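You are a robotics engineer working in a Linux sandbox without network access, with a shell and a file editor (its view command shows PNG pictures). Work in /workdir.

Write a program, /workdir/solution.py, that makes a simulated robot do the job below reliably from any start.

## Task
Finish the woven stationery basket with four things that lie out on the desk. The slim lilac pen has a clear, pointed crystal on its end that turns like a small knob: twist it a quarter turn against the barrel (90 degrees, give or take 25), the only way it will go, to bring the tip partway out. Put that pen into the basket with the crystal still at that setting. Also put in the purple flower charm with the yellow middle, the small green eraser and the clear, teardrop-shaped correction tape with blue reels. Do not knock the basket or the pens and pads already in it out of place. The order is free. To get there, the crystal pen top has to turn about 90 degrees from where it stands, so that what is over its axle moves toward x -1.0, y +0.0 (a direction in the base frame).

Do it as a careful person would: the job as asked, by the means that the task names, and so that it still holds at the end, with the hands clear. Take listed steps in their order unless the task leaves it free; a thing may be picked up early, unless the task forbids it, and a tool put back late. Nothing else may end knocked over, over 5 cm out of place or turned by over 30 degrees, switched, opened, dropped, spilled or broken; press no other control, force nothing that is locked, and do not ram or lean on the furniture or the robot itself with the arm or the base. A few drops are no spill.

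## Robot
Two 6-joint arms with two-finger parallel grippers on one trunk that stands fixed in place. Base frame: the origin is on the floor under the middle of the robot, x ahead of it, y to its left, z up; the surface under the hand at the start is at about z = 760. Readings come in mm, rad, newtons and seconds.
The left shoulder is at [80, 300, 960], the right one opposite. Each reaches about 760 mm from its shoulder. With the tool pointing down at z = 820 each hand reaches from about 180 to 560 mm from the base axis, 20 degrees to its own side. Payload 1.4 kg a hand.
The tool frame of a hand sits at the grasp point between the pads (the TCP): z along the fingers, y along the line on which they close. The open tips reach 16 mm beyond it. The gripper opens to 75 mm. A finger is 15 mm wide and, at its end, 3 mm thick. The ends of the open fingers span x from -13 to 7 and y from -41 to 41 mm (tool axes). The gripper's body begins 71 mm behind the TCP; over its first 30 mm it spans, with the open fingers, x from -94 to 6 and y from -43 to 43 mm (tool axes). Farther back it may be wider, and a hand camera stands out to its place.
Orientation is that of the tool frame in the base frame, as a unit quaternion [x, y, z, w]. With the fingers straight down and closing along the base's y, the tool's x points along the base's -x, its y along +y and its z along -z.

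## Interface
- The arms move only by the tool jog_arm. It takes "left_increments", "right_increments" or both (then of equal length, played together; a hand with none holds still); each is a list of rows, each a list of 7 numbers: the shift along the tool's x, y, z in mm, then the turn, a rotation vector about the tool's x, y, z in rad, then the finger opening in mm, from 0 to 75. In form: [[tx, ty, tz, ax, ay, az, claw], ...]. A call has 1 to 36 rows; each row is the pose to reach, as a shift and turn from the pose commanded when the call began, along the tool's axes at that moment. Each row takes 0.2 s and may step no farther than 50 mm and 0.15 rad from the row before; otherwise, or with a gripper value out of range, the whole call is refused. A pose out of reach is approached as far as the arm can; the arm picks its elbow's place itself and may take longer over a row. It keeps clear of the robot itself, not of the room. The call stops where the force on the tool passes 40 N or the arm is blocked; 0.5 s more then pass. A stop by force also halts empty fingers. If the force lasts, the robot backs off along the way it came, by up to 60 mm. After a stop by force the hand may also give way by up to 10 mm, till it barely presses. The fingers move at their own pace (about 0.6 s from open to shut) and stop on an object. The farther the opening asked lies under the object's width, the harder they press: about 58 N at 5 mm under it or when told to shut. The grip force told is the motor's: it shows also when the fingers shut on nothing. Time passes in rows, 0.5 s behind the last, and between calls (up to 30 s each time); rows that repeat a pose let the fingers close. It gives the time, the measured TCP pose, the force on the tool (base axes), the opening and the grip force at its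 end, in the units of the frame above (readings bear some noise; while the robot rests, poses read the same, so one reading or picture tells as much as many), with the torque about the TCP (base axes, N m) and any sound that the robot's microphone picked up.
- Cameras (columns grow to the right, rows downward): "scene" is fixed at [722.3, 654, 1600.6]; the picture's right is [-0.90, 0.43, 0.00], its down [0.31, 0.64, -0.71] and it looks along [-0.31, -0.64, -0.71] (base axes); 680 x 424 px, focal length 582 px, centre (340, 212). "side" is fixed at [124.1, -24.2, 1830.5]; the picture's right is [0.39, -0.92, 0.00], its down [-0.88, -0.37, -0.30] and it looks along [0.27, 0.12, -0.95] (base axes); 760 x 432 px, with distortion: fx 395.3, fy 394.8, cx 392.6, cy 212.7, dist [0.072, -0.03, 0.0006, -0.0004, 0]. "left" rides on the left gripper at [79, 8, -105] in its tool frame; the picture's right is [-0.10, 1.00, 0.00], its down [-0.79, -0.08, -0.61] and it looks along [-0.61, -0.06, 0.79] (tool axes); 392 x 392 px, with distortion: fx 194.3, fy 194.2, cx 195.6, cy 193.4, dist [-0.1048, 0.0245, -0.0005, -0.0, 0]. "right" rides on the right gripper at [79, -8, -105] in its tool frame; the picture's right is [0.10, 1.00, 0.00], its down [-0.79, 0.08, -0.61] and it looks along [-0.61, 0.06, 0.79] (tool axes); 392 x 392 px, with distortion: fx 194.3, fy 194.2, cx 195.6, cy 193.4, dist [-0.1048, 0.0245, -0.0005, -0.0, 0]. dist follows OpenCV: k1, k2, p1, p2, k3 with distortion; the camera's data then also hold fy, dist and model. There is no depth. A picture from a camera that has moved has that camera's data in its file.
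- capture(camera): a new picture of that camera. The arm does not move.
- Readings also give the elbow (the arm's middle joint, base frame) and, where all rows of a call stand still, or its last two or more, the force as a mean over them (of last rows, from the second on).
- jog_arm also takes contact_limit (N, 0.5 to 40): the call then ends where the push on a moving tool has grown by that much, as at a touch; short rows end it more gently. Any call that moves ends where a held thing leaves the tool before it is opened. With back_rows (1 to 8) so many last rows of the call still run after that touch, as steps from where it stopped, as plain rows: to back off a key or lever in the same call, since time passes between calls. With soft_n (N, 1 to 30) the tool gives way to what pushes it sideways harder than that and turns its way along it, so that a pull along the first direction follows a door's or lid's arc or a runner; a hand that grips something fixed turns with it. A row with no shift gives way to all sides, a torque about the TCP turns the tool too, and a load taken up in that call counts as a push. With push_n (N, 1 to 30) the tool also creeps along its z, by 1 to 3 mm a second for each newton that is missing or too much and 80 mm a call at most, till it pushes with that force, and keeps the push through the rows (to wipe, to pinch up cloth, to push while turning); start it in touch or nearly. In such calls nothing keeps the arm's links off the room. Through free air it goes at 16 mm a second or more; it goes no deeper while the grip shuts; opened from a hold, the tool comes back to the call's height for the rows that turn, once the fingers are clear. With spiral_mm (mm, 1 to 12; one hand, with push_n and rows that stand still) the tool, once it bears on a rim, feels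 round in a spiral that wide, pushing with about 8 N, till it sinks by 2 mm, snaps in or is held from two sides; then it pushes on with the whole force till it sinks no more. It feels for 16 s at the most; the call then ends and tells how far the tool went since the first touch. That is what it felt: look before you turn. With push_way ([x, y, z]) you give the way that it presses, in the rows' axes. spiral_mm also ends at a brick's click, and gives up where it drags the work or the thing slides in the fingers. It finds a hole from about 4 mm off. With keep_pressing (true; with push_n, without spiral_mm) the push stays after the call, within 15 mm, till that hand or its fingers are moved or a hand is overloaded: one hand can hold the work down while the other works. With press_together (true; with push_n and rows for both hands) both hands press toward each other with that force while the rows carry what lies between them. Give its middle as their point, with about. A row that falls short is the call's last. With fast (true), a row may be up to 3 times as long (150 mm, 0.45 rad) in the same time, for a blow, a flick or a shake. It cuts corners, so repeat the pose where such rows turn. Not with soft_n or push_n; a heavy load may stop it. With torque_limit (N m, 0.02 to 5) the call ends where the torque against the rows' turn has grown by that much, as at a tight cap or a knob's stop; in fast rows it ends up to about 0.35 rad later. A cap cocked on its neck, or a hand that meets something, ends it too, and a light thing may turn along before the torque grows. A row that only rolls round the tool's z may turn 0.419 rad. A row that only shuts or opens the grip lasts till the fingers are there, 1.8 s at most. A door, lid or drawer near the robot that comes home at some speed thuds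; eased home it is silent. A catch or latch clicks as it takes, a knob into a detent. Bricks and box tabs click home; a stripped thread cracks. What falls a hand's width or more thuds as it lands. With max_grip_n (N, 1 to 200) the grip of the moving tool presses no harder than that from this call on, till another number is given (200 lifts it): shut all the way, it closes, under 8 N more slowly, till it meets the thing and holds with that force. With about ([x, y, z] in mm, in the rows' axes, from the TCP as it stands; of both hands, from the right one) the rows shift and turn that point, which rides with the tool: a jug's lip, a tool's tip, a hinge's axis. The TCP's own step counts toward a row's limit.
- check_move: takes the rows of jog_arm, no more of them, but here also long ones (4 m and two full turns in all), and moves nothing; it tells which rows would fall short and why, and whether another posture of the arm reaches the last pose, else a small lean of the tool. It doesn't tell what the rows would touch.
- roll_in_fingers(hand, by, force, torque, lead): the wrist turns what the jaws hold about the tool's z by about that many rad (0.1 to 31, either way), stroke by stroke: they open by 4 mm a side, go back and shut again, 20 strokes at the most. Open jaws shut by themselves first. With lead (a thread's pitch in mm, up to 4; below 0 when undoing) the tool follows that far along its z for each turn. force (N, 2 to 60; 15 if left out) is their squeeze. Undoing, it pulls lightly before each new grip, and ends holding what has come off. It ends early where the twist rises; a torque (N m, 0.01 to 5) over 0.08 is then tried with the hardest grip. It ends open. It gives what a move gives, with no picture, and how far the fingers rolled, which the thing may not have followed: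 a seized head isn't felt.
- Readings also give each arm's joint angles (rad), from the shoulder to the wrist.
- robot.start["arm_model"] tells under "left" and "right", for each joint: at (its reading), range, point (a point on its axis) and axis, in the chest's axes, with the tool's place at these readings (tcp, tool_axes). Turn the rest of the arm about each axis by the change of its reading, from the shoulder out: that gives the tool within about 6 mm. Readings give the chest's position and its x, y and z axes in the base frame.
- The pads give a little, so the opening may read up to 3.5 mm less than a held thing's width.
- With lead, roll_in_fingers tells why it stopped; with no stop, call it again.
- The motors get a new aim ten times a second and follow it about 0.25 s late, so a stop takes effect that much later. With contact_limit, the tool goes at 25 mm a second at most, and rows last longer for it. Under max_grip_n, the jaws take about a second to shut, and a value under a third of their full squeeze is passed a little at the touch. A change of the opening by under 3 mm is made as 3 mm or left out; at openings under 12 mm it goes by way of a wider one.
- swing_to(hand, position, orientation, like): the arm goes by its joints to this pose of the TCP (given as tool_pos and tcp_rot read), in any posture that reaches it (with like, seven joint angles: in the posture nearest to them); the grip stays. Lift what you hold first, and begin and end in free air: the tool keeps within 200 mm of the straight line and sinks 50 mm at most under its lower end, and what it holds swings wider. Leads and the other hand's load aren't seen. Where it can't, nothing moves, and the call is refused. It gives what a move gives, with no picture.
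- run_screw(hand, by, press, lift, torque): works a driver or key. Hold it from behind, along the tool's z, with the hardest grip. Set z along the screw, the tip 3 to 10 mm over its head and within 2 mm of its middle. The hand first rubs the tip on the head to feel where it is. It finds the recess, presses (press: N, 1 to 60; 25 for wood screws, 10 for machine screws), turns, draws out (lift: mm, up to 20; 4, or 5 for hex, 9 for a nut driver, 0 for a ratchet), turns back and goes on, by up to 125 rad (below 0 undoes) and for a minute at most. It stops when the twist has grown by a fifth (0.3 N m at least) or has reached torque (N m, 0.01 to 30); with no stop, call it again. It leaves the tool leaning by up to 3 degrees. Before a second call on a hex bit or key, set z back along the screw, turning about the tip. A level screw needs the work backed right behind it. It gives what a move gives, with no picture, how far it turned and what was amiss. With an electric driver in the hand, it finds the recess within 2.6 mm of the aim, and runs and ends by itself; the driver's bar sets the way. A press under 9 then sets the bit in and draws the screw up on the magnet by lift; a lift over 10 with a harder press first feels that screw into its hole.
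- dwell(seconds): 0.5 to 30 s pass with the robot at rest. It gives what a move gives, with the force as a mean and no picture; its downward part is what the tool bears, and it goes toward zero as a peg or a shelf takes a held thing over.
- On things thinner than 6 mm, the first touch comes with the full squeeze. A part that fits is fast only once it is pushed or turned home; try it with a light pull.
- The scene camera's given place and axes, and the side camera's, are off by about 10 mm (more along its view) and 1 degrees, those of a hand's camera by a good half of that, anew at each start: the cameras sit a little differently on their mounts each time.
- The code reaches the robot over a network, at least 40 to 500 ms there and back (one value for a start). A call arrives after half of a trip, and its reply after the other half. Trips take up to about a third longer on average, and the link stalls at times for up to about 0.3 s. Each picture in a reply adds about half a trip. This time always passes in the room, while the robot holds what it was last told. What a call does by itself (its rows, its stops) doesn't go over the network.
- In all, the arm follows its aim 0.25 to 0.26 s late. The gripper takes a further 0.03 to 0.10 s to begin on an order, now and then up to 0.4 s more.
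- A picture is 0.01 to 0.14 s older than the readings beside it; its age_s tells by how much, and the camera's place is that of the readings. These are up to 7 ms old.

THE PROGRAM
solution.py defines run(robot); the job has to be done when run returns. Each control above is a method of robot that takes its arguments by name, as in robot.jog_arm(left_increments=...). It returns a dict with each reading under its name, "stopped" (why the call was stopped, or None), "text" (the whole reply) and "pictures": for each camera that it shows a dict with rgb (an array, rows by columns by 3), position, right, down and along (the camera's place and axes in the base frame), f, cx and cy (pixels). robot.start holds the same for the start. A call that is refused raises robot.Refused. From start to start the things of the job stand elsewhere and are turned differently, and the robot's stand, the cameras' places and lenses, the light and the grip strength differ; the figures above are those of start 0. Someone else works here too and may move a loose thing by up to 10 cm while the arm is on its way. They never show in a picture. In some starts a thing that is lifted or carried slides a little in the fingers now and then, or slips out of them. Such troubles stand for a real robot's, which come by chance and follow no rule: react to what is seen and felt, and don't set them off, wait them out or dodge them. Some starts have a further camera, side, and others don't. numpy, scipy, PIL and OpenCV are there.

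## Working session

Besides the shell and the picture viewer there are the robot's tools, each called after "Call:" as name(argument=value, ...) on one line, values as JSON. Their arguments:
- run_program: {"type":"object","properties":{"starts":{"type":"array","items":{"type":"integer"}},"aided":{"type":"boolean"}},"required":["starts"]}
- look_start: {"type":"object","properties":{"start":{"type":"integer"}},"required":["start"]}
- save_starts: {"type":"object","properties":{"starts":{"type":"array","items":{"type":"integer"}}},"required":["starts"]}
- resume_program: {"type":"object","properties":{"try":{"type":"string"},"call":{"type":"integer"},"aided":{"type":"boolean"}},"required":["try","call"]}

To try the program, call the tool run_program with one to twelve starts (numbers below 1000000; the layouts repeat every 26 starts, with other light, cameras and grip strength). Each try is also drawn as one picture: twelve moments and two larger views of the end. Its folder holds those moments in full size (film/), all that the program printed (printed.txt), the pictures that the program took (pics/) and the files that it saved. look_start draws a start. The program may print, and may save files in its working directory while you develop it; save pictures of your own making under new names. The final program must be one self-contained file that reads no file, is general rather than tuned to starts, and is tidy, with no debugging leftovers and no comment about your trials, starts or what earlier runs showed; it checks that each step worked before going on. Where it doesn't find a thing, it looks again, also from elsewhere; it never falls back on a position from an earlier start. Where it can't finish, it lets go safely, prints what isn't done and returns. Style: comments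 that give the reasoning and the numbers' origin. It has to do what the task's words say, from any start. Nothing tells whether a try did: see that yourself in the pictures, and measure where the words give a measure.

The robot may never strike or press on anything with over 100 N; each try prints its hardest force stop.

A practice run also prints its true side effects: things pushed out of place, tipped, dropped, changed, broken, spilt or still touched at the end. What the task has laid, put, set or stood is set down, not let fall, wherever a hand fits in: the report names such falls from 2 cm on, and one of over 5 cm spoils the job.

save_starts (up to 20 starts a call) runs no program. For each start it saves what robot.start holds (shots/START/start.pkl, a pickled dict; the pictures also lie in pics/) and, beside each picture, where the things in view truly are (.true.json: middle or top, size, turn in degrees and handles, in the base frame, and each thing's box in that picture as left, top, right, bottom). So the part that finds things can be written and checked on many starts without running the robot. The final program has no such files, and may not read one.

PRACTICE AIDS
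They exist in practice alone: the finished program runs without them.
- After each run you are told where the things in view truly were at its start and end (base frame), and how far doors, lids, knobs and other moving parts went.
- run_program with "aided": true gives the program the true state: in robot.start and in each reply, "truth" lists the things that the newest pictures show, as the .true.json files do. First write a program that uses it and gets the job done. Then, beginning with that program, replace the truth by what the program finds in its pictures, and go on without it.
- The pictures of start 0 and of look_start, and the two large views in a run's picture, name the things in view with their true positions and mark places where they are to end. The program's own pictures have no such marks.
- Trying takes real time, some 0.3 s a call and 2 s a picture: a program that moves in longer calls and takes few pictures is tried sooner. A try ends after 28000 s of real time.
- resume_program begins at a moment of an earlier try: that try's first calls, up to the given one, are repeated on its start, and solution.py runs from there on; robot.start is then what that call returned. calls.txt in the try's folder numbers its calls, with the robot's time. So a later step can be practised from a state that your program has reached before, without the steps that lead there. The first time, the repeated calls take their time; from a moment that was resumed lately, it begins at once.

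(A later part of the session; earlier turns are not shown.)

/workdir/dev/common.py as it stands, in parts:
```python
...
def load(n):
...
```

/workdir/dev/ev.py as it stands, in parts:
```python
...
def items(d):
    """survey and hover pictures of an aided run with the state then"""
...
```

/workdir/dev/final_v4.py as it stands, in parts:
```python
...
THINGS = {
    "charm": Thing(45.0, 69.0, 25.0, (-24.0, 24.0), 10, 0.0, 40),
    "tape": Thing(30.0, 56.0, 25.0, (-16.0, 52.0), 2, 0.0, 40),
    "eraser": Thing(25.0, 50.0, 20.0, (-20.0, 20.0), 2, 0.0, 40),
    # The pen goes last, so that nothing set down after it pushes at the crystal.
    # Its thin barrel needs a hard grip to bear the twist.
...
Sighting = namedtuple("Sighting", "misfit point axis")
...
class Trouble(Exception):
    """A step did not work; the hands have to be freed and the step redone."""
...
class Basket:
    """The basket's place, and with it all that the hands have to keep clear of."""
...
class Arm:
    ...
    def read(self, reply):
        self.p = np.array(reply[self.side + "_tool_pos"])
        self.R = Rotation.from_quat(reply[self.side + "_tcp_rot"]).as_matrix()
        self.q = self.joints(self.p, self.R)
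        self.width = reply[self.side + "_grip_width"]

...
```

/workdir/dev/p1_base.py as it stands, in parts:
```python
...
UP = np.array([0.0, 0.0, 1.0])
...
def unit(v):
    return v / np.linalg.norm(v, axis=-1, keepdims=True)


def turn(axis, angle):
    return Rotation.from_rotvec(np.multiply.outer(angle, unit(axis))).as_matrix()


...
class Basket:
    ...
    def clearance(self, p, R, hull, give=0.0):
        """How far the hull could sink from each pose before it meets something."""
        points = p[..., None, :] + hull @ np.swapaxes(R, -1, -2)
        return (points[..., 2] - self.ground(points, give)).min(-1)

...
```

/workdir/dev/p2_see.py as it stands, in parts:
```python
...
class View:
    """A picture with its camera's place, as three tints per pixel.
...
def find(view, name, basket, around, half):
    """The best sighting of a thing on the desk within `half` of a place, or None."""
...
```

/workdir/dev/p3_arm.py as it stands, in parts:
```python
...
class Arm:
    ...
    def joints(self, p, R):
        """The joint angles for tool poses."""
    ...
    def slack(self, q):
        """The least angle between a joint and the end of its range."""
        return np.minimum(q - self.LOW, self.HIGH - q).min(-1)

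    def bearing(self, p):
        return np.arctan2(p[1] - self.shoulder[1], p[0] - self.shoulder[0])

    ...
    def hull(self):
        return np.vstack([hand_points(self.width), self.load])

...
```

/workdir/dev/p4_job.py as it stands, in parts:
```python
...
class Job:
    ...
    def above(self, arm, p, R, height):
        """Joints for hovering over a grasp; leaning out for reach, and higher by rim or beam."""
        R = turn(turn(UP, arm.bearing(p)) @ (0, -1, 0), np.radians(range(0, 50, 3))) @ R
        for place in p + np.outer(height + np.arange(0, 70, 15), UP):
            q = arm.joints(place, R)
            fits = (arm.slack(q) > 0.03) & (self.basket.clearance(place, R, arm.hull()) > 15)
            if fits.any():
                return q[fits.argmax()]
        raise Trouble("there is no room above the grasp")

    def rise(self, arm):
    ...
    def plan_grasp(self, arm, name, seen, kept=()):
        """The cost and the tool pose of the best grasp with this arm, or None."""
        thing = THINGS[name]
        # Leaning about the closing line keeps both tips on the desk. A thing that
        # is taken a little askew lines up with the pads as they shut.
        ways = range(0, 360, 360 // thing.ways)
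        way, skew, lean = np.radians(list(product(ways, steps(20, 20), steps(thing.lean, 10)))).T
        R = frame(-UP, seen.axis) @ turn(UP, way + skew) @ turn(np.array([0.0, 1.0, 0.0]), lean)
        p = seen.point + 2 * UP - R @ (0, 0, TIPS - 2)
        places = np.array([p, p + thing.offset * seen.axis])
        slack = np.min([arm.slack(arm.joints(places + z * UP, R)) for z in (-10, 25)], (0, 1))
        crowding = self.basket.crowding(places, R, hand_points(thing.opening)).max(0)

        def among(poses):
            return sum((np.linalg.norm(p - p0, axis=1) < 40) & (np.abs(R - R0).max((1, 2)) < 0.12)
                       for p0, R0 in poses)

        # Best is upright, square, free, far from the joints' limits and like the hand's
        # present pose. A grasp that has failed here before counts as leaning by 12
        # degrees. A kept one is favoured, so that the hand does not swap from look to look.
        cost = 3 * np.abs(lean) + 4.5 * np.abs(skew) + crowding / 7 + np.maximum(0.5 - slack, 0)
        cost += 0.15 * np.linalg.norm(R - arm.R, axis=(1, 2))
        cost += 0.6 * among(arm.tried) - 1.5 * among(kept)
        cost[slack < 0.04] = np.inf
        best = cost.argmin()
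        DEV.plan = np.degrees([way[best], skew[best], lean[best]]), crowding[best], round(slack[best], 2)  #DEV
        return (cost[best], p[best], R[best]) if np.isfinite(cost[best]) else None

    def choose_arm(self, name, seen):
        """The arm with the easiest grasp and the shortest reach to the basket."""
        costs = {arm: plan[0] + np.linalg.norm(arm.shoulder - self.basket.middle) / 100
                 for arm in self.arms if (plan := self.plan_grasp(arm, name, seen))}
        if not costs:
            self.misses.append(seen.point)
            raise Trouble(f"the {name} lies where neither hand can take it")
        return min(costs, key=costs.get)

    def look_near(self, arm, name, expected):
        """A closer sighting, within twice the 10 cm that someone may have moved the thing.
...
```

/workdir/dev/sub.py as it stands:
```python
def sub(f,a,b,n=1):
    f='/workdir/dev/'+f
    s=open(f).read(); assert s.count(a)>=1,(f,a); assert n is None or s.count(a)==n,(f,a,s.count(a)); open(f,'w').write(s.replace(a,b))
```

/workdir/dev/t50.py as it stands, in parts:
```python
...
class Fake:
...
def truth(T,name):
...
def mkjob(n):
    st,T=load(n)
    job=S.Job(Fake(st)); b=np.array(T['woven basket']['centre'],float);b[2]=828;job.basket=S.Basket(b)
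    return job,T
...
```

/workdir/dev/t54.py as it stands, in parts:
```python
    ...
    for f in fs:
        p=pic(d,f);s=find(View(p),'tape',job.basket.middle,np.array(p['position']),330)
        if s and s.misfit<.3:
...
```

```bash
cd /workdir; cat > dev/t58.py <<'EOF'
from t50 import *
def pic(d,f):
    p=json.load(open(d+f+'.json'));p={k:np.array(v) if isinstance(v,list) else v for k,v in p.items()}
    p['rgb']=cv2.imread(d+f+'.png')[...,::-1].copy();return p
d='/workdir/runs/039_start143/pics/';job,T=mkjob(143%26)
print('true',truth(T,'charm'),job.basket.middle)
fs=sorted(os.path.basename(f)[:-4] for f in glob.glob(d+'*.png'))
for f in fs:
    n=int(f[:3])
    if 36<n<352 and 'scene' not in f:
        p=pic(d,f);s=find(View(p),'charm',job.basket.middle,np.array(p['position']),330)
        print(f,np.round(p['position']),s and (round(s.misfit,2),s.point.round(),s.axis.round(2)))
names=['050_right','054_right','057_right','063_right','070_right','106_right','111_right','120_right','125_right','128_right','130_right','236_left']
im=[cv2.imread(d+n+'.png') for n in names]
for i,n in zip(im,names): cv2.putText(i,n,(5,20),0,.6,(0,255,255),2)
cv2.imwrite('/workdir/view/c143.png',np.vstack([np.hstack(im[k:k+4]) for k in (0,4,8)]))
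EOF
cd dev && python t58.py
```

```text
true (array([395.,  95., 760.]), array([-0.97029573, -0.2419219 ,  0.        ])) [633. -55. 828.]
037_left [ 271.  410. 1038.] None
041_left [ 298.  313. 1039.] (np.float64(0.18), array([411.,  81., 760.]), array([1. , 0.1, 0. ]))
050_right [471.  49. 971.] (np.float64(0.03), array([394., 108., 760.]), array([0.99, 0.11, 0.  ]))
054_right [467.  75. 902.] (np.float64(0.01), array([390., 109., 760.]), array([1.  , 0.05, 0.  ]))
057_right [442.  83. 914.] (np.float64(0.03), array([391., 109., 760.]), array([1.  , 0.02, 0.  ]))
063_right [304.  32. 868.] (np.float64(0.08), array([401., 104., 760.]), array([ 0.99, -0.11,  0.  ]))
070_right [302.  41. 867.] (np.float64(0.09), array([399., 103., 760.]), array([ 0.99, -0.1 ,  0.  ]))
094_left [ 271.  410. 1039.] None
097_left [ 298.  313. 1038.] (np.float64(0.2), array([441., 102., 760.]), array([0.95, 0.32, 0.  ]))
106_right [484.  93. 984.] (np.float64(0.01), array([422., 127., 760.]), array([0.95, 0.3 , 0.  ]))
111_right [457. 122. 923.] (np.float64(0.04), array([420., 129., 760.]), array([0.97, 0.26, 0.  ]))
120_right [310.  92. 866.] (np.float64(0.23), array([443., 129., 760.]), array([ 0.99, -0.17,  0.  ]))
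125_right [306. 142. 828.] (np.float64(0.43), array([451., 124., 760.]), array([0.91, 0.42, 0.  ]))
128_right [324. 198. 834.] (np.float64(0.45), array([455., 134., 760.]), array([0.97, 0.24, 0.  ]))
130_right [314.  85. 838.] (np.float64(0.51), array([456., 131., 760.]), array([0.86, 0.51, 0.  ]))
143_left [ 271.  412. 1038.] None
146_left [ 297.  312. 1038.] (np.float64(0.15), array([455., 109., 760.]), array([ 1., -0.,  0.]))
149_left [ 281.  212. 1037.] (np.float64(0.1), array([445., 114., 760.]), array([ 1.  , -0.01,  0.  ]))
153_left [ 225.  129. 1038.] (np.float64(0.08), array([435., 119., 760.]), array([ 1.  , -0.05,  0.  ]))
158_right [ 271. -410. 1039.] (np.float64(1.54), array([ 458., -593.,  760.]), array([ 1.  , -0.04,  0.  ]))
162_right [ 299. -314. 1038.] (np.float64(1.34), array([ 281., -171.,  760.]), array([0.95, 0.31, 0.  ]))
165_right [ 284. -212. 1039.] (np.float64(1.3), array([ 289., -155.,  760.]), array([ 0.97, -0.24,  0.  ]))
168_right [ 227. -127. 1036.] (np.float64(0.94), array([433., 121., 760.]), array([ 0.92, -0.4 ,  0.  ]))
174_left [ 167.  394. 1045.] None
177_left [ 195.  339. 1045.] (np.float64(1.3), array([444., 130., 760.]), array([0.81, 0.58, 0.  ]))
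180_left [ 198.  278. 1045.] (np.float64(0.16), array([453., 118., 760.]), array([1., 0., 0.]))
184_left [ 175.  223. 1045.] (np.float64(0.27), array([436., 114., 760.]), array([ 0.99, -0.14,  0.  ]))
189_right [ 169. -392. 1044.] (np.float64(1.12), array([ 261., -210.,  760.]), array([ 0.83, -0.55,  0.  ]))
192_right [ 196. -339. 1045.] (np.float64(1.1), array([ 270., -170.,  760.]), array([0.94, 0.35, 0.  ]))
196_right [ 201. -279. 1045.] (np.float64(1.07), array([ 280., -159.,  760.]), array([0.96, 0.28, 0.  ]))
199_right [ 177. -222. 1044.] (np.float64(1.1), array([ 287., -148.,  760.]), array([0.95, 0.31, 0.  ]))
204_left [ 331.  473. 1019.] (np.float64(0.62), array([548., 534., 760.]), array([0.96, 0.27, 0.  ]))
208_left [ 378.  347. 1020.] (np.float64(1.52), array([518., 529., 760.]), array([ 1.  , -0.01,  0.  ]))
211_left [ 369.  210. 1018.] (np.float64(0.07), array([442., 109., 760.]), array([ 1.  , -0.04,  0.  ]))
214_left [ 303.   89. 1020.] (np.float64(0.03), array([433., 116., 760.]), array([ 1.  , -0.04,  0.  ]))
220_right [ 330. -474. 1019.] None
223_right [ 379. -346. 1018.] None
226_right [ 371. -209. 1018.] (np.float64(0.2), array([435.,  96., 760.]), array([0.98, 0.2 , 0.  ]))
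229_right [ 304.  -89. 1014.] (np.float64(0.17), array([447., 132., 760.]), array([ 0.99, -0.1 ,  0.  ]))
236_left [534. 612. 973.] (np.float64(0.85), array([553., 520., 760.]), array([0.99, 0.16, 0.  ]))
238_left [555. 610. 974.] (np.float64(1.28), array([559., 524., 760.]), array([0.87, 0.5 , 0.  ]))
241_left [476. 598. 966.] None
252_left [ 269.  411. 1039.] None
256_left [ 297.  313. 1037.] (np.float64(0.15), array([456., 110., 760.]), array([1.  , 0.01, 0.  ]))
259_left [ 281.  212. 1037.] (np.float64(0.1), array([445., 114., 760.]), array([ 1.  , -0.01,  0.  ]))
262_left [ 226.  126. 1039.] (np.float64(0.08), array([435., 120., 760.]), array([ 1.  , -0.03,  0.  ]))
267_right [ 271. -410. 1039.] (np.float64(1.4), array([ 464., -597.,  760.]), array([ 1.  , -0.01,  0.  ]))
271_right [ 301. -313. 1037.] (np.float64(1.36), array([ 282., -171.,  760.]), array([0.95, 0.32, 0.  ]))
274_right [ 285. -211. 1037.] (np.float64(1.29), array([ 289., -156.,  760.]), array([0.96, 0.28, 0.  ]))
277_right [ 227. -127. 1035.] (np.float64(0.97), array([432., 122., 760.]), array([ 0.92, -0.4 ,  0.  ]))
282_left [ 167.  393. 1046.] None
285_left [ 195.  338. 1045.] (np.float64(1.25), array([444., 130., 760.]), array([0.82, 0.57, 0.  ]))
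289_left [ 198.  279. 1045.] (np.float64(0.15), array([453., 117., 760.]), array([1.  , 0.05, 0.  ]))
292_left [ 175.  223. 1045.] (np.float64(0.25), array([436., 115., 760.]), array([ 0.99, -0.1 ,  0.  ]))
297_right [ 169. -393. 1044.] (np.float64(1.12), array([ 260., -210.,  760.]), array([0.82, 0.57, 0.  ]))
300_right [ 196. -338. 1044.] (np.float64(1.1), array([ 270., -170.,  760.]), array([0.94, 0.35, 0.  ]))
303_right [ 201. -278. 1044.] (np.float64(1.07), array([ 280., -160.,  760.]), array([0.94, 0.35, 0.  ]))
307_right [ 179. -221. 1044.] (np.float64(1.1), array([ 287., -148.,  760.]), array([0.9 , 0.43, 0.  ]))
312_left [ 330.  474. 1021.] (np.float64(0.58), array([549., 534., 760.]), array([0.96, 0.27, 0.  ]))
315_left [ 378.  346. 1020.] (np.float64(1.48), array([555., 534., 760.]), array([0.83, 0.56, 0.  ]))
318_left [ 368.  209. 1019.] (np.float64(0.09), array([443., 108., 760.]), array([ 1.  , -0.04,  0.  ]))
322_left [ 301.   88. 1020.] (np.float64(0.03), array([433., 117., 760.]), array([ 1.  , -0.05,  0.  ]))
327_right [ 330. -475. 1020.] None
330_right [ 379. -347. 1019.] None
333_right [ 370. -209. 1019.] (np.float64(0.21), array([435.,  96., 760.]), array([0.99, 0.16, 0.  ]))
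336_right [ 303.  -88. 1013.] (np.float64(0.18), array([448., 132., 760.]), array([ 1. , -0.1,  0. ]))
343_left [350. 185. 955.] (np.float64(0.09), array([442., 113., 760.]), array([ 1.  , -0.02,  0.  ]))
347_left [360. 184. 888.] (np.float64(0.15), array([446., 113., 760.]), array([1.  , 0.01, 0.  ]))
350_left [359. 184. 888.] (np.float64(0.15), array([447., 113., 760.]), array([1.  , 0.03, 0.  ]))
```

View /workdir/view/c143.png

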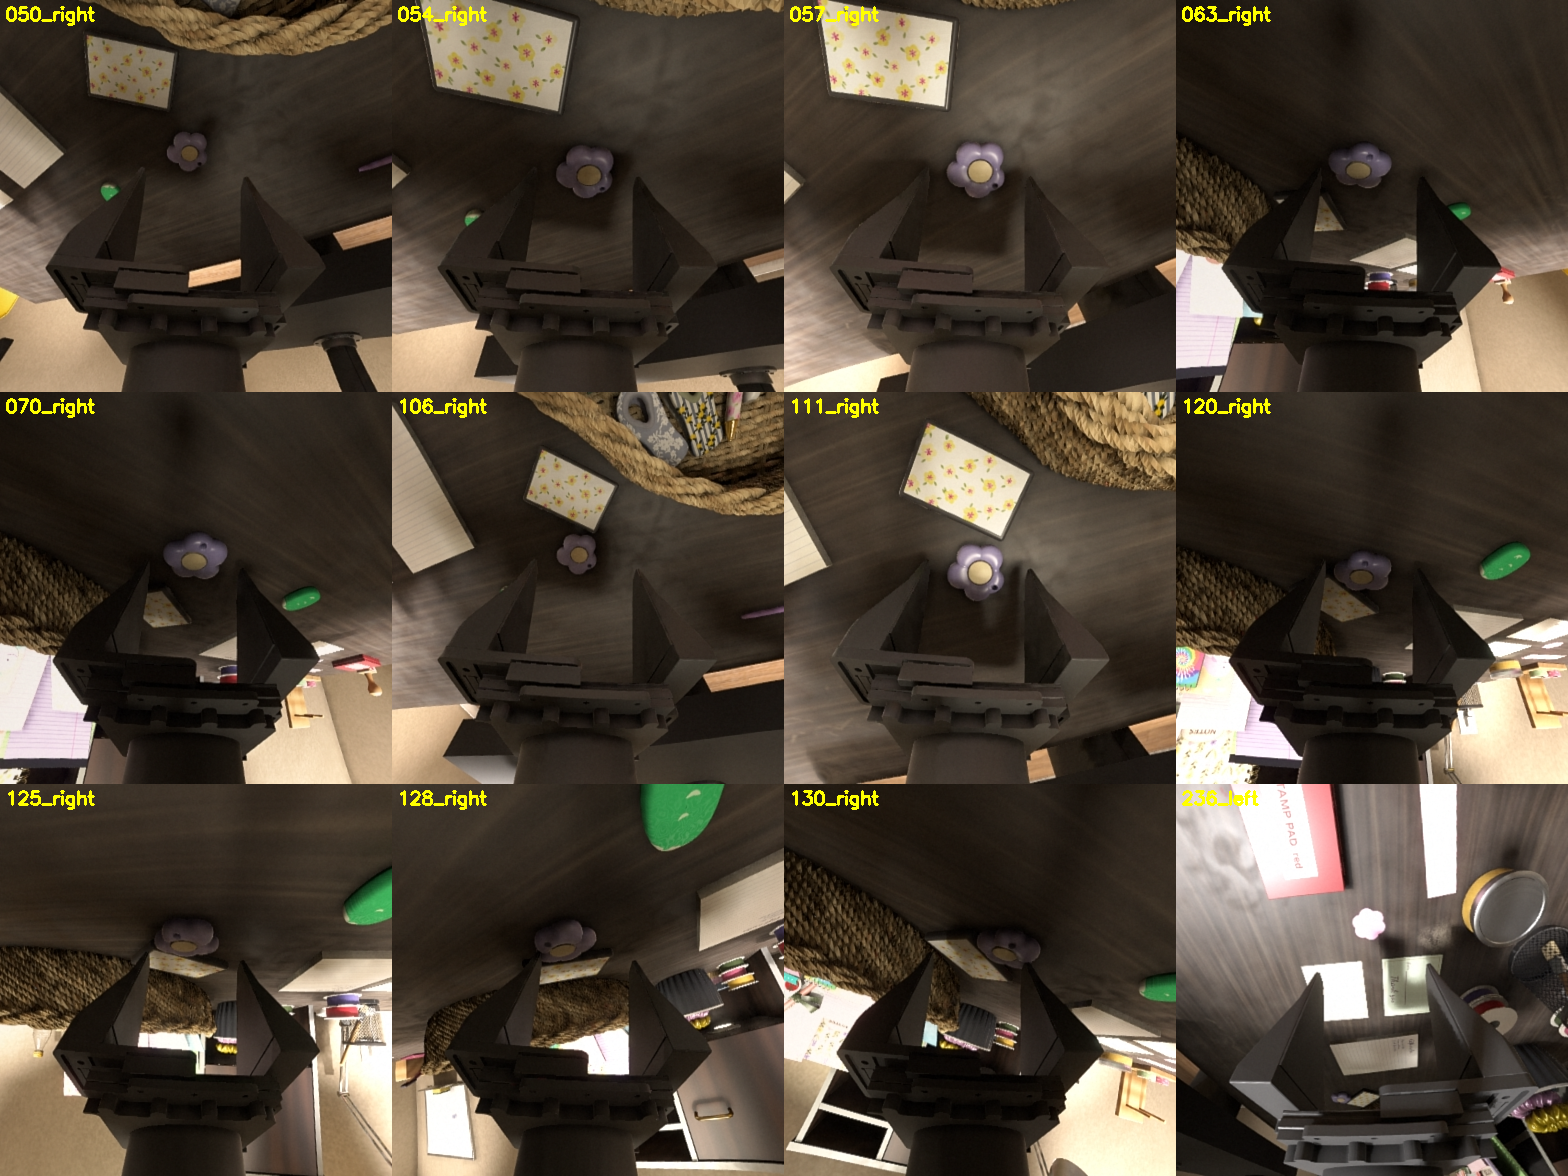

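```bash
cd /workdir; cat > dev/t59.py <<'EOF'
from t50 import *
def pic(d,f):
    p=json.load(open(d+f+'.json'));p={k:np.array(v) if isinstance(v,list) else v for k,v in p.items()}
    p['rgb']=cv2.imread(d+f+'.png')[...,::-1].copy();return p
d='/workdir/runs/039_start143/pics/';job,T=mkjob(143%26);arm=job.arms[1]
print(truth(T,'tape'))
C=np.array([[0.10,1,0],[-0.79,0.08,-0.61],[-0.61,0.06,0.79]]);u,_,vt=np.linalg.svd(C);C=u@vt
for f in ('471_right','474_right','542_right','548_right','551_right'):
    p=pic(d,f);A=np.array([p['right'],p['down'],p['along']]);R=A.T@C;t=p['position']-R@(79,-8,-105)
    s=find(View(p),'tape',job.basket.middle,t,200)
    print(f,t.round(),R[:,0].round(2),R[:,2].round(2),np.degrees(arm.joints(t,R)).round(),s and (s.point.round(),s.axis.round(2)))
    if f=='474_right':
        t0=t.copy();t0[2]=775;arm.width=30
        axis=unit(s.axis@R*(1,0,1));arm.load=np.outer(np.linspace(-16,52,9),axis)+(0,0,10)
        Rs=turn(turn(UP,arm.bearing(t0))@(0,-1,0),np.radians(range(0,50,6)))@R
        for h in (70,85,100,130):
            q=arm.joints(t0+h*UP,Rs);print(h,arm.slack(q).round(2),job.basket.clearance(t0+h*UP,Rs,arm.hull()).round())
EOF
cd dev && python t59.py; cat t56.py; cat build.sh
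```

```text
(array([ 230., -272.,  760.]), array([ 0.99450545, -0.10468478,  0.        ]))
471_right [ 223. -289.  860.] [-0.9   0.27  0.35] [-0.33  0.09 -0.94] [ -3.  13. 113.  74.   4.  12.] (array([ 229., -277.,  760.]), array([ 0.97, -0.23,  0.  ]))
474_right [ 233. -276.  797.] [-0.92  0.22  0.34] [-0.33  0.08 -0.94] [  0.  24. 115.  60.   5.  13.] (array([ 228., -275.,  760.]), array([ 0.97, -0.22,  0.  ]))
70 [0.54 0.62 0.69 0.61 0.53 0.44 0.36 0.28 0.2 ] [  71.   69.  -52.  -62.  -72.  -84.  -96. -109. -123.]
85 [0.48 0.56 0.63 0.64 0.56 0.49 0.41 0.33 0.25] [  86.   84.  -37.  -47.  -57.  -69.  -81.  -94. -108.]
100 [0.42 0.49 0.56 0.63 0.61 0.53 0.46 0.38 0.31] [101.  99. -22. -32. -42. -54. -66. -79. -93.]
130 [0.3  0.36 0.43 0.5  0.56 0.63 0.56 0.49 0.42] [131. 129.   8.  -2. -12. -24. -36. -49. -63.]
542_right [ 390. -306.  940.] [-0.99  0.03 -0.1 ] [ 0.1   0.   -0.99] [-1. 17. 79. 78.  0.  0.] None
548_right [ 277. -159.  860.] [ 0.03 -1.   -0.  ] [-0.01  0.   -1.  ] [ 40.  10. 109.  62.   0. -51.] None
551_right [ 283. -137.  799.] [ 0.05 -1.   -0.01] [ 0.    0.01 -1.  ] [ 43.  20. 111.  48.   0. -50.] None
from t50 import *
import types, collections, time
S.DEV=Fake(None)
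O=types.ModuleType('O'); exec(open('/workdir/dev/final_v2.py').read(),O.__dict__)
# 1. the unmoved layouts: same grasps as before?
for n in range(26):
    job,T=mkjob(n);old=O.Job(job.robot);old.basket=O.Basket(job.basket.middle);out=[]
    for name in THINGS:
        try: seen=Sighting(0,*truth(T,name))
        except KeyError: continue
        arm=job.choose_arm(name,seen);c,p,R=job.plan_grasp(arm,name,seen);pl=S.DEV.plan
        oa=old.choose_arm(name,seen);oc,op,oR=old.plan_grasp(oa,name,seen)
        dq=np.abs(job.above(arm,p,R,85)-old.above(oa,op,oR,85)).max()
        if oa.side!=arm.side or np.abs(R-oR).max()>1e-6 or dq>1e-6: out.append((name,oa.side,arm.side,round(oc,2),round(c,2),pl,round(dq,2)))
    if out: print(n,out)
# 2. moved, with reading errors
rng=np.random.default_rng(1);cnt={k:collections.Counter() for k in THINGS};t0=time.time();N=0
for n in range(26):
    job,T=mkjob(n)
    for name in THINGS:
        try: pt,ax=truth(T,name)
        except KeyError: continue
        for k in range(40):
            a=rng.uniform(0,2*np.pi);d=rng.uniform(50,100)
            p=pt+d*np.array([np.cos(a),np.sin(a),0]);x=turn(UP,np.radians(rng.uniform(-35,35)))@ax
            b=job.basket.middle;ends=p+np.outer(np.array(THINGS[name].ends)+THINGS[name].offset,x);w=THINGS[name].width/2
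            if min(ends[:,0].min(),p[0]-w)<b[0]-480+15 or np.linalg.norm((ends-b)[:,:2],axis=1).min()<205 or np.linalg.norm((p-b)[:2])<205+w: continue
            seen=Sighting(0,p+np.r_[rng.normal(0,10,2),0],x);N+=1
            try:
                arm=job.choose_arm(name,seen);c,pp,R=job.plan_grasp(arm,name,seen);pl=S.DEV.plan
                job.above(arm,pp,R,85);job.above(arm,pp,R,70)
                cnt[name]['skew' if pl[0][1] else 'square', int(pl[1])]+=1
            except Trouble as t: cnt[name][str(t)[-20:],0]+=1;print(n,name,p.round(),x.round(2),t)
print((time.time()-t0)/N)
for k in cnt: print(k,sorted(cnt[k].items()))
#!/bin/bash
cd /workdir
if [ "$1" = final ]; then cat dev/p[1-4]_*.py | grep -v '#DEV' > solution.py; else cat dev/p[1-4]_*.py dev/shim.py > solution.py; fi
python -m py_compile solution.py
```

```bash
cd /workdir; mkdir -p dev_bak6 && cp dev/p[1-4]_*.py dev_bak6/; grep -n "DEV" dev/p4_job.py | head -20; python - <<'EOF'
import sys; sys.path.insert(0,'dev')
from sub import sub
sub('p4_job.py','''        R = turn(turn(UP, arm.bearing(p)) @ (0, -1, 0), np.radians(range(0, 50, 3))) @ R
        for place in p + np.outer(height + np.arange(0, 70, 15), UP):
            q = arm.joints(place, R)
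            fits = (arm.slack(q) > 0.03) & (self.basket.clearance(place, R, arm.hull()) > 15)
            if fits.any():
                return q[fits.argmax()]
        raise Trouble("there is no room above the grasp")
''','''        higher, lean = np.array(list(product(range(0, 70, 15), range(0, 50, 3)))).T
        places = p + np.outer(height + higher, UP)
        R = turn(turn(UP, arm.bearing(p)) @ (0, -1, 0), np.radians(lean)) @ R
        q = arm.joints(places, R)
        # Of the poses that lack the least room, the first is the lowest and leans the least.
        lack = np.maximum(15 - self.basket.clearance(places, R, arm.hull()), 0)
        return q[np.where(arm.slack(q) > 0.03, lack, np.inf).argmin()]
''')
sub('p4_job.py','''        cost[slack < 0.04] = np.inf
''','''        # From a lowered camera the desk is seen at a graze, which spoils the aim.
        cost += 6 * np.maximum(-R[:, 2, 0] - np.sin(np.radians(10)), 0)
        cost[slack < 0.04] = np.inf
''')
EOF
dev/build.sh; cat > dev/t60.py <<'EOF'
from t50 import *
import types, collections, time
S.DEV=Fake(None)
O=types.ModuleType('O'); exec(open('/workdir/dev/final_v4.py').read(),O.__dict__)
def lean(R): return round(np.degrees(np.arcsin(R[2,0])))
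for n in range(26):
    job,T=mkjob(n);old=O.Job(job.robot);old.basket=O.Basket(job.basket.middle);out=[]
    for name in THINGS:
        try: seen=Sighting(0,*truth(T,name))
        except KeyError: continue
        arm=job.choose_arm(name,seen);c,p,R=job.plan_grasp(arm,name,seen)
        oa=old.choose_arm(name,seen);oc,op,oR=old.plan_grasp(oa,name,seen)
        dq=np.abs(job.above(arm,p,R,85)-old.above(oa,op,oR,85)).max()
        if oa.side!=arm.side or np.abs(R-oR).max()>1e-6 or dq>1e-6: out.append((name,oa.side,arm.side,round(oc,2),round(c,2),lean(oR),lean(R),round(dq,2)))
    if out: print(n,out)
job,T=mkjob(13);old=O.Job(job.robot);old.basket=O.Basket(job.basket.middle)
for pt,ax in (((411,81),(1,.1)),((391,109),(1,.02)),((441,102),(.95,.32)),((420,129),(.97,.26)),((443,129),(.99,-.17))):
    seen=Sighting(0,np.r_[pt,760.],unit(np.r_[ax,0.]))
    print(pt,[[(a.side,round(pl[0],2),lean(pl[2])) for a in j.arms if (pl:=j.plan_grasp(a,'charm',seen))]+[j.choose_arm('charm',seen).side] for j in (old,job)])
rng=np.random.default_rng(1);cnt={k:[collections.Counter(),collections.Counter()] for k in THINGS}
for n in range(26):
    job,T=mkjob(n);old=O.Job(job.robot);old.basket=O.Basket(job.basket.middle)
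    for name in THINGS:
        try: pt,ax=truth(T,name)
        except KeyError: continue
        for k in range(30):
            a=rng.uniform(0,2*np.pi);d=rng.uniform(50,100)
            p=pt+d*np.array([np.cos(a),np.sin(a),0]);x=turn(UP,np.radians(rng.uniform(-35,35)))@ax
            b=job.basket.middle;ends=p+np.outer(np.array(THINGS[name].ends)+THINGS[name].offset,x);w=THINGS[name].width/2
            if min(ends[:,0].min(),p[0]-w)<b[0]-480+15 or np.linalg.norm((ends-b)[:,:2],axis=1).min()<205 or np.linalg.norm((p-b)[:2])<205+w: continue
            seen=Sighting(0,p+np.r_[rng.normal(0,10,2),0],x)
            for i,(j,M) in enumerate(((old,O),(job,S))):
              try:
                arm=j.choose_arm(name,seen);c,pp,R=j.plan_grasp(arm,name,seen)
                q=j.above(arm,pp,R,85);j.above(arm,pp,R,70)
                cnt[name][i][str(lean(R))]+=1
              except M.Trouble as t: cnt[name][i][str(t)[-12:]]+=1
for k in cnt:
    for c in cnt[k]: print(k,sorted(c.items()))
EOF
cd dev; python t60.py
```

```text
24:        DEV.arch = arches[cost.argmin()]  #DEV
60:            print(arm.side, 'shift', arm.camera_shift, fits)  #DEV
68:        print('basket', self.basket.middle, places, 'true', DEV.true('woven basket'))  #DEV
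86:            if seen: print('search', name, arm.side, round(seen.misfit, 2), seen.point)  #DEV
103:                if seen and seen.misfit < 0.45: print('left out', name, arm.side, round(seen.misfit, 2), seen.point)  #DEV
135:        DEV.plan = np.degrees([way[best], skew[best], lean[best]]), crowding[best], round(slack[best], 2)  #DEV
161:            print('look', name, roll, seen and round(seen.misfit, 2), 'off', None if seen is None else (seen.point - arm.p) @ arm.R)  #DEV
176:            print('   plan', arm.side, seen.point, DEV.plan)  #DEV
205:        print('touched', arm.p, (seen.point - arm.p) @ arm.R)  #DEV
207:        print('gripped', arm.width, arm.p)  #DEV
216:        arm.look()  #DEV
217:        print('lifted', arm.width, arm.p, DEV.held(arm))  #DEV
244:        print('   ends', ends)  #DEV
249:        print('presented', holder.side, facing, 'grip', grip, DEV.held(holder))  #DEV
276:            print('pen at', found[0] - crystal, np.degrees(found[1] - axis), 'vs true', (found[0] - DEV.crystal()[0]) @ rolled(0))  #DEV
287:        print('before', DEV.crystal())  #DEV
290:        print('closed', twister.width, DEV.crystal())  #DEV
301:            print('twisted', round(np.degrees(self.turned)), twister.width, DEV.crystal())  #DEV
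340:                DEV.height = round(height[i])  #DEV
350:            print('drop', name, arm.side, spot, DEV.height, np.degrees(q))  #DEV
(411, 81) [[('left', 0.64, -10), ('right', 0.67, 0), 'right'], [('left', 0.64, -10), ('right', 0.67, 0), 'right']]
(391, 109) [[('left', 0.13, 0), ('right', 1.2, -20), 'left'], [('left', 0.13, 0), ('right', 2.21, -20), 'left']]
(441, 102) [[('left', 1.14, -20), ('right', 1.35, 10), 'right'], [('left', 1.17, 10), ('right', 1.35, 10), 'right']]
(420, 129) [[('left', 0.18, 0), ('right', 1.56, -20), 'left'], [('left', 0.18, 0), ('right', 2.57, -20), 'left']]
(443, 129) [[('left', 0.65, 0), ('right', 1.74, -30), 'left'], [('left', 0.65, 0), ('right', 1.9, 20), 'left']]
charm [('-10', 10), ('-20', 22), ('-30', 5), ('-40', 2), ('0', 629), ('10', 1)]
charm [('-10', 13), ('-20', 17), ('0', 629), ('10', 8), ('20', 2)]
tape [('-10', 25), ('-20', 14), ('-30', 9), ('-40', 3), ('0', 640), ('10', 7), ('20', 3), ('30', 1)]
tape [('-10', 28), ('-20', 12), ('-30', 8), ('0', 642), ('10', 7), ('20', 4), ('30', 1)]
eraser [(' can take it', 1), ('-10', 19), ('-20', 19), ('-30', 1), ('-40', 6), ('0', 633), ('10', 11), ('20', 5)]
eraser [(' can take it', 1), ('-10', 20), ('-20', 16), ('-30', 1), ('0', 639), ('10', 13), ('20', 5)]
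pen [(' can take it', 1), ('0', 750)]
pen [(' can take it', 1), ('0', 750)]
```

```bash
cd /workdir; python - <<'EOF'
import sys; sys.path.insert(0,'dev')
from sub import sub
sub('p4_job.py','''        """The arm with the easiest grasp and the shortest reach to the basket."""
        costs = {arm: plan[0] + np.linalg.norm(arm.shoulder - self.basket.middle) / 100
                 for arm in self.arms if (plan := self.plan_grasp(arm, name, seen))}
''','''        """The arm with the easiest grasp and the shortest reach to the basket."""
        costs = {}
        for arm in self.arms:
            if plan := self.plan_grasp(arm, name, seen):
                # Each failure hereabouts counts as 50 mm more reach, so the other arm gets a turn.
                failures = sum(np.linalg.norm(p - seen.point) < 70 for p, _ in arm.tried)
                reach = np.linalg.norm(arm.shoulder - self.basket.middle) + 50 * failures
                costs[arm] = plan[0] + reach / 100
''')
EOF
dev/build.sh final; cp solution.py dev/final_v5.py; diff dev/final_v4.py solution.py; awk 'length>100' solution.py; grep -c DEV solution.py; python -m pyflakes solution.py 2>/dev/null
```

```text
587,593c587,593
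<         R = turn(turn(UP, arm.bearing(p)) @ (0, -1, 0), np.radians(range(0, 50, 3))) @ R
<         for place in p + np.outer(height + np.arange(0, 70, 15), UP):
<             q = arm.joints(place, R)
<             fits = (arm.slack(q) > 0.03) & (self.basket.clearance(place, R, arm.hull()) > 15)
<             if fits.any():
<                 return q[fits.argmax()]
<         raise Trouble("there is no room above the grasp")
---
>         higher, lean = np.array(list(product(range(0, 70, 15), range(0, 50, 3)))).T
>         places = p + np.outer(height + higher, UP)
>         R = turn(turn(UP, arm.bearing(p)) @ (0, -1, 0), np.radians(lean)) @ R
>         q = arm.joints(places, R)
>         # Of the poses that lack the least room, the first is the lowest and leans the least.
>         lack = np.maximum(15 - self.basket.clearance(places, R, arm.hull()), 0)
>         return q[np.where(arm.slack(q) > 0.03, lack, np.inf).argmin()]
683a684,685
>         # From a lowered camera the desk is seen at a graze, which spoils the aim.
>         cost += 6 * np.maximum(-R[:, 2, 0] - np.sin(np.radians(10)), 0)
690,691c692,698
<         costs = {arm: plan[0] + np.linalg.norm(arm.shoulder - self.basket.middle) / 100
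<                  for arm in self.arms if (plan := self.plan_grasp(arm, name, seen))}
---
>         costs = {}
>         for arm in self.arms:
>             if plan := self.plan_grasp(arm, name, seen):
>                 # Each failure hereabouts counts as 50 mm more reach, so the other arm gets a turn.
>                 failures = sum(np.linalg.norm(p - seen.point) < 70 for p, _ in arm.tried)
>                 reach = np.linalg.norm(arm.shoulder - self.basket.middle) + 50 * failures
>                 costs[arm] = plan[0] + reach / 100
0
```

Call:
run_program(starts=[152,153,154,155,156,157,158,159,160,161,162,163])

```text
start 152: the program ran to its end; ended at 618 s after 360 calls; force stops 0; side effects: none; picture: runs/040_start152/film.png
truly, at the start (base frame, mm): lilac crystal pen middle [380.0, -73.0, 764.0], turned 0.0 degrees; crystal pen top middle [381.0, -161.0, 766.0], turned to 0.0 degrees (shut 0.0, open 180.0); woven basket middle [733.0, -5.0, 809.0], turned -90.0 degrees; flower charm middle [372.0, 41.0, 766.0], turned 18.0 degrees; marbled eraser middle [371.0, 227.0, 765.0], turned 7.0 degrees; correction tape middle [452.0, -236.0, 766.0], turned -48.0 degrees; correction tape supply reel middle [440.0, -247.0, 765.0], turned to -0.0 degrees (shut 0.0, open 360.0); correction tape takeup reel middle [454.0, -235.0, 765.0], turned to -0.0 degrees (shut 0.0, open 360.0); floral pocket mirror middle [591.0, 155.0, 765.0], turned -130.0 degrees; order pad middle [635.0, 340.0, 764.0], turned -86.0 degrees; cream note card middle [590.0, 490.0, 761.0], turned -90.0 degrees; long marker cap middle [621.0, -68.0, 775.0], turned 83.0 degrees; grey floral bag clip lever middle [620.0, 68.0, 781.0], turned to -0.0 degrees (shut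 0.0, open 20.0); grey floral bag clip middle [622.0, 70.0, 775.0], turned -55.0 degrees; empty tape core middle [750.0, -300.0, 767.0], turned -90.0 degrees; lemon print bag clip lever middle [627.0, 32.0, 781.0], turned to -0.0 degrees (shut 0.0, open 20.0)
truly, at the end (base frame, mm): lilac crystal pen middle [635.0, -37.0, 776.0], turned -118.0 degrees; crystal pen top middle [713.0, -77.0, 784.0], turned to 81.7 degrees (shut 0.0, open 180.0); woven basket middle [733.0, -5.0, 809.0], turned -90.0 degrees; flower charm middle [698.0, -42.0, 784.0], turned 63.0 degrees; marbled eraser middle [698.0, 5.0, 786.0], turned 163.0 degrees; correction tape middle [719.0, 20.0, 775.0], turned -137.0 degrees; cream note card middle [590.0, 490.0, 761.0], turned -90.0 degrees; order pad middle [635.0, 340.0, 764.0], turned -86.0 degrees; paper flower middle [640.0, 585.0, 760.0], turned -80.0 degrees; floral pocket mirror middle [591.0, 155.0, 765.0], turned -130.0 degrees; ink pad lid middle [584.0, 680.0, 775.0], turned to -0.0 degrees (shut 0.0, open 178.0); green note card middle [690.0, 490.0, 761.0], turned -90.0 degrees; ink pad middle [584.0, 680.0, 767.0], turned -90.0 degrees; blue card offcut middle [660.0, -620.0, 760.0], turned -28.0 degrees
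truly, parts that move: crystal pen top turns from 0 (shut) to 180 (open) degrees: 0 at the start, 0 to 81.7 on the way, 81.7 at the end; correction tape supply reel turns from 0 (shut) to 360 (open) degrees: -0 at the start, -2.5 to -0 on the way, -2.5 at the end; correction tape takeup reel turns from 0 (shut) to 360 (open) degrees: -0 at the start, -1.1 to -0 on the way, -1.1 at the end; grey floral bag clip lever turns from 0 (shut) to 20 (open) degrees: -0 at the start, -0 to -0 on the way, -0 at the end; lemon print bag clip lever turns from 0 (shut) to 20 (open) degrees: -0 at the start, -0 to -0 on the way, -0 at the end; ink pad lid turns from 0 (shut) to 178 (open) degrees: -0 at the start, -0 to -0 on the way, -0 at the end; tie-dye memo pad cover turns from 0 (shut) to 190 (open) degrees: -0 at the start, -0 to -0 on the way, -0 at the end; tomato gift tag turns from -40 (shut) to 40 (open) degrees: -0 at the start, -0 to -0 on the way, -0 at the end
Trouble: stopped in row 8 (right hand): the held thing left the tool; the commanded pose is now the measured one.

start 153: the program ran to its end; ended at 512 s after 292 calls; force stops 0; side effects: none; picture: runs/040_start153/film.png
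truly, at the start (base frame, mm): lilac crystal pen middle [330.0, -123.0, 764.0], turned 0.0 degrees; crystal pen top middle [331.0, -211.0, 766.0], turned to 0.0 degrees (shut 0.0, open 180.0); woven basket middle [683.0, -55.0, 809.0], turned -90.0 degrees; flower charm middle [240.0, 87.0, 766.0], turned -106.0 degrees; marbled eraser middle [264.0, 225.0, 765.0], turned -107.0 degrees; correction tape middle [518.0, -344.0, 766.0], turned -149.0 degrees; correction tape supply reel middle [509.0, -330.0, 765.0], turned to -0.0 degrees (shut 0.0, open 360.0); correction tape takeup reel middle [518.0, -346.0, 765.0], turned to -0.0 degrees (shut 0.0, open 360.0); order pad middle [585.0, 290.0, 764.0], turned -86.0 degrees; cream note card middle [540.0, 440.0, 761.0], turned -90.0 degrees; floral pocket mirror middle [541.0, 105.0, 765.0], turned -130.0 degrees; long marker cap middle [571.0, -118.0, 775.0], turned 83.0 degrees; green note card middle [640.0, 440.0, 761.0], turned -90.0 degrees; white pencil middle [625.0, -113.0, 774.0], turned 83.0 degrees; black twin marker middle [636.0, -126.0, 775.0], turned 83.0 degrees; beaded pen middle [655.0, -142.0, 775.0], turned 85.0 degrees
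truly, at the end (base frame, mm): lilac crystal pen middle [690.0, -29.0, 781.0], turned -164.0 degrees; crystal pen top middle [720.0, -111.0, 778.0], turned to 92.9 degrees (shut 0.0, open 180.0); woven basket middle [683.0, -55.0, 809.0], turned -90.0 degrees; flower charm middle [627.0, -78.0, 785.0], turned 0.0 degrees; marbled eraser middle [673.0, -37.0, 774.0], turned -8.0 degrees; correction tape middle [705.0, -18.0, 779.0], turned -166.0 degrees; cream note card middle [540.0, 440.0, 761.0], turned -90.0 degrees; order pad middle [585.0, 290.0, 764.0], turned -86.0 degrees; paper flower middle [590.0, 535.0, 760.0], turned -80.0 degrees; ink pad lid middle [534.0, 630.0, 775.0], turned to -0.0 degrees (shut 0.0, open 178.0); ink pad middle [534.0, 630.0, 767.0], turned -90.0 degrees; green note card middle [640.0, 440.0, 761.0], turned -90.0 degrees; long marker cap middle [568.0, -117.0, 775.0], turned 83.0 degrees; floral pocket mirror middle [541.0, 105.0, 765.0], turned -130.0 degrees; empty tape core middle [700.0, -350.0, 767.0], turned -90.0 degrees; blue card offcut middle [610.0, -670.0, 760.0], turned -28.0 degrees
truly, parts that move: crystal pen top turns from 0 (shut) to 180 (open) degrees: 0 at the start, 0 to 92.9 on the way, 92.9 at the end; correction tape supply reel turns from 0 (shut) to 360 (open) degrees: -0 at the start, -0 to 0.2 on the way, 0.2 at the end; correction tape takeup reel turns from 0 (shut) to 360 (open) degrees: -0 at the start, -0 to -0 on the way, 0 at the end; ink pad lid turns from 0 (shut) to 178 (open) degrees: -0 at the start, -0 to -0 on the way, -0 at the end; grey floral bag clip lever turns from 0 (shut) to 20 (open) degrees: -0 at the start, -0 to -0 on the way, -0 at the end; lemon print bag clip lever turns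 from 0 (shut) to 20 (open) degrees: -0 at the start, -0 to -0 on the way, -0 at the end; biscuit clip lever turns from 0 (shut) to 16 (open) degrees: -0 at the start, -0 to -0 on the way, -0 at the end; label maker power key slides from 0 (shut) to 2 (open) mm: -0 at the start, -0 to -0 on the way, -0 at the end

start 154: the program ran to its end; ended at 484 s after 249 calls; force stops 0; side effects: none; picture: runs/040_start154/film.png
truly, at the start (base frame, mm): lilac crystal pen middle [330.0, -73.0, 764.0], turned 0.0 degrees; crystal pen top middle [331.0, -161.0, 766.0], turned to 0.0 degrees (shut 0.0, open 180.0); woven basket middle [683.0, -5.0, 809.0], turned -90.0 degrees; flower charm middle [481.0, 253.0, 766.0], turned 106.0 degrees; marbled eraser middle [324.0, 393.0, 765.0], turned 163.0 degrees; correction tape middle [285.0, -328.0, 766.0], turned -107.0 degrees; correction tape takeup reel middle [287.0, -329.0, 765.0], turned to -0.0 degrees (shut 0.0, open 360.0); correction tape supply reel middle [269.0, -323.0, 765.0], turned to -0.0 degrees (shut 0.0, open 360.0); order pad middle [585.0, 340.0, 764.0], turned -86.0 degrees; floral pocket mirror middle [541.0, 155.0, 765.0], turned -130.0 degrees; cream note card middle [540.0, 490.0, 761.0], turned -90.0 degrees; long marker cap middle [571.0, -68.0, 775.0], turned 83.0 degrees; grey floral bag clip lever middle [570.0, 68.0, 781.0], turned to -0.0 degrees (shut 0.0, open 20.0); grey floral bag clip middle [572.0, 70.0, 775.0], turned -55.0 degrees; empty tape core middle [700.0, -300.0, 767.0], turned -90.0 degrees; pink flower magnet middle [638.0, 98.0, 783.0], turned -90.0 degrees
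truly, at the end (base frame, mm): lilac crystal pen middle [653.0, -113.0, 782.0], turned 173.0 degrees; crystal pen top middle [679.0, -30.0, 789.0], turned to 92.3 degrees (shut 0.0, open 180.0); woven basket middle [683.0, -5.0, 809.0], turned -90.0 degrees; flower charm middle [651.0, -47.0, 782.0], turned 125.0 degrees; marbled eraser middle [642.0, -6.0, 785.0], turned 156.0 degrees; correction tape middle [695.0, 16.0, 780.0], turned -147.0 degrees; cream note card middle [540.0, 490.0, 761.0], turned -90.0 degrees; order pad middle [585.0, 340.0, 764.0], turned -86.0 degrees; floral pocket mirror middle [541.0, 155.0, 765.0], turned -130.0 degrees; paper flower middle [590.0, 585.0, 760.0], turned -80.0 degrees; green note card middle [640.0, 490.0, 761.0], turned -90.0 degrees; ink pad lid middle [534.0, 680.0, 775.0], turned to -0.0 degrees (shut 0.0, open 178.0); ink pad middle [534.0, 680.0, 767.0], turned -90.0 degrees; blue card offcut middle [610.0, -620.0, 760.0], turned -28.0 degrees; empty tape core middle [700.0, -300.0, 767.0], turned -90.0 degrees; label maker power key middle [737.0, -442.0, 801.0], slid to -0.0 (shut 0.0, open 2.0)
truly, parts that move: crystal pen top turns from 0 (shut) to 180 (open) degrees: 0 at the start, 0 to 92.3 on the way, 92.3 at the end; correction tape takeup reel turns from 0 (shut) to 360 (open) degrees: -0 at the start, -0 to -0 on the way, -0 at the end; correction tape supply reel turns from 0 (shut) to 360 (open) degrees: -0 at the start, -0 to -0 on the way, -0 at the end; grey floral bag clip lever turns from 0 (shut) to 20 (open) degrees: -0 at the start, -0 to -0 on the way, -0 at the end; ink pad lid turns from 0 (shut) to 178 (open) degrees: -0 at the start, -0 to -0 on the way, -0 at the end; lemon print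 bag clip lever turns from 0 (shut) to 20 (open) degrees: -0 at the start, -0 to -0 on the way, -0 at the end; biscuit clip lever turns from 0 (shut) to 16 (open) degrees: -0 at the start, -0 to -0 on the way, -0 at the end; rainbow pocket notebook cover turns from 0 (shut) to 175 (open) degrees: -0 at the start, -0 to -0 on the way, -0 at the end

start 155: the program ran to its end; ended at 483 s after 269 calls; force stops 0; side effects: none; picture: runs/040_start155/film.png
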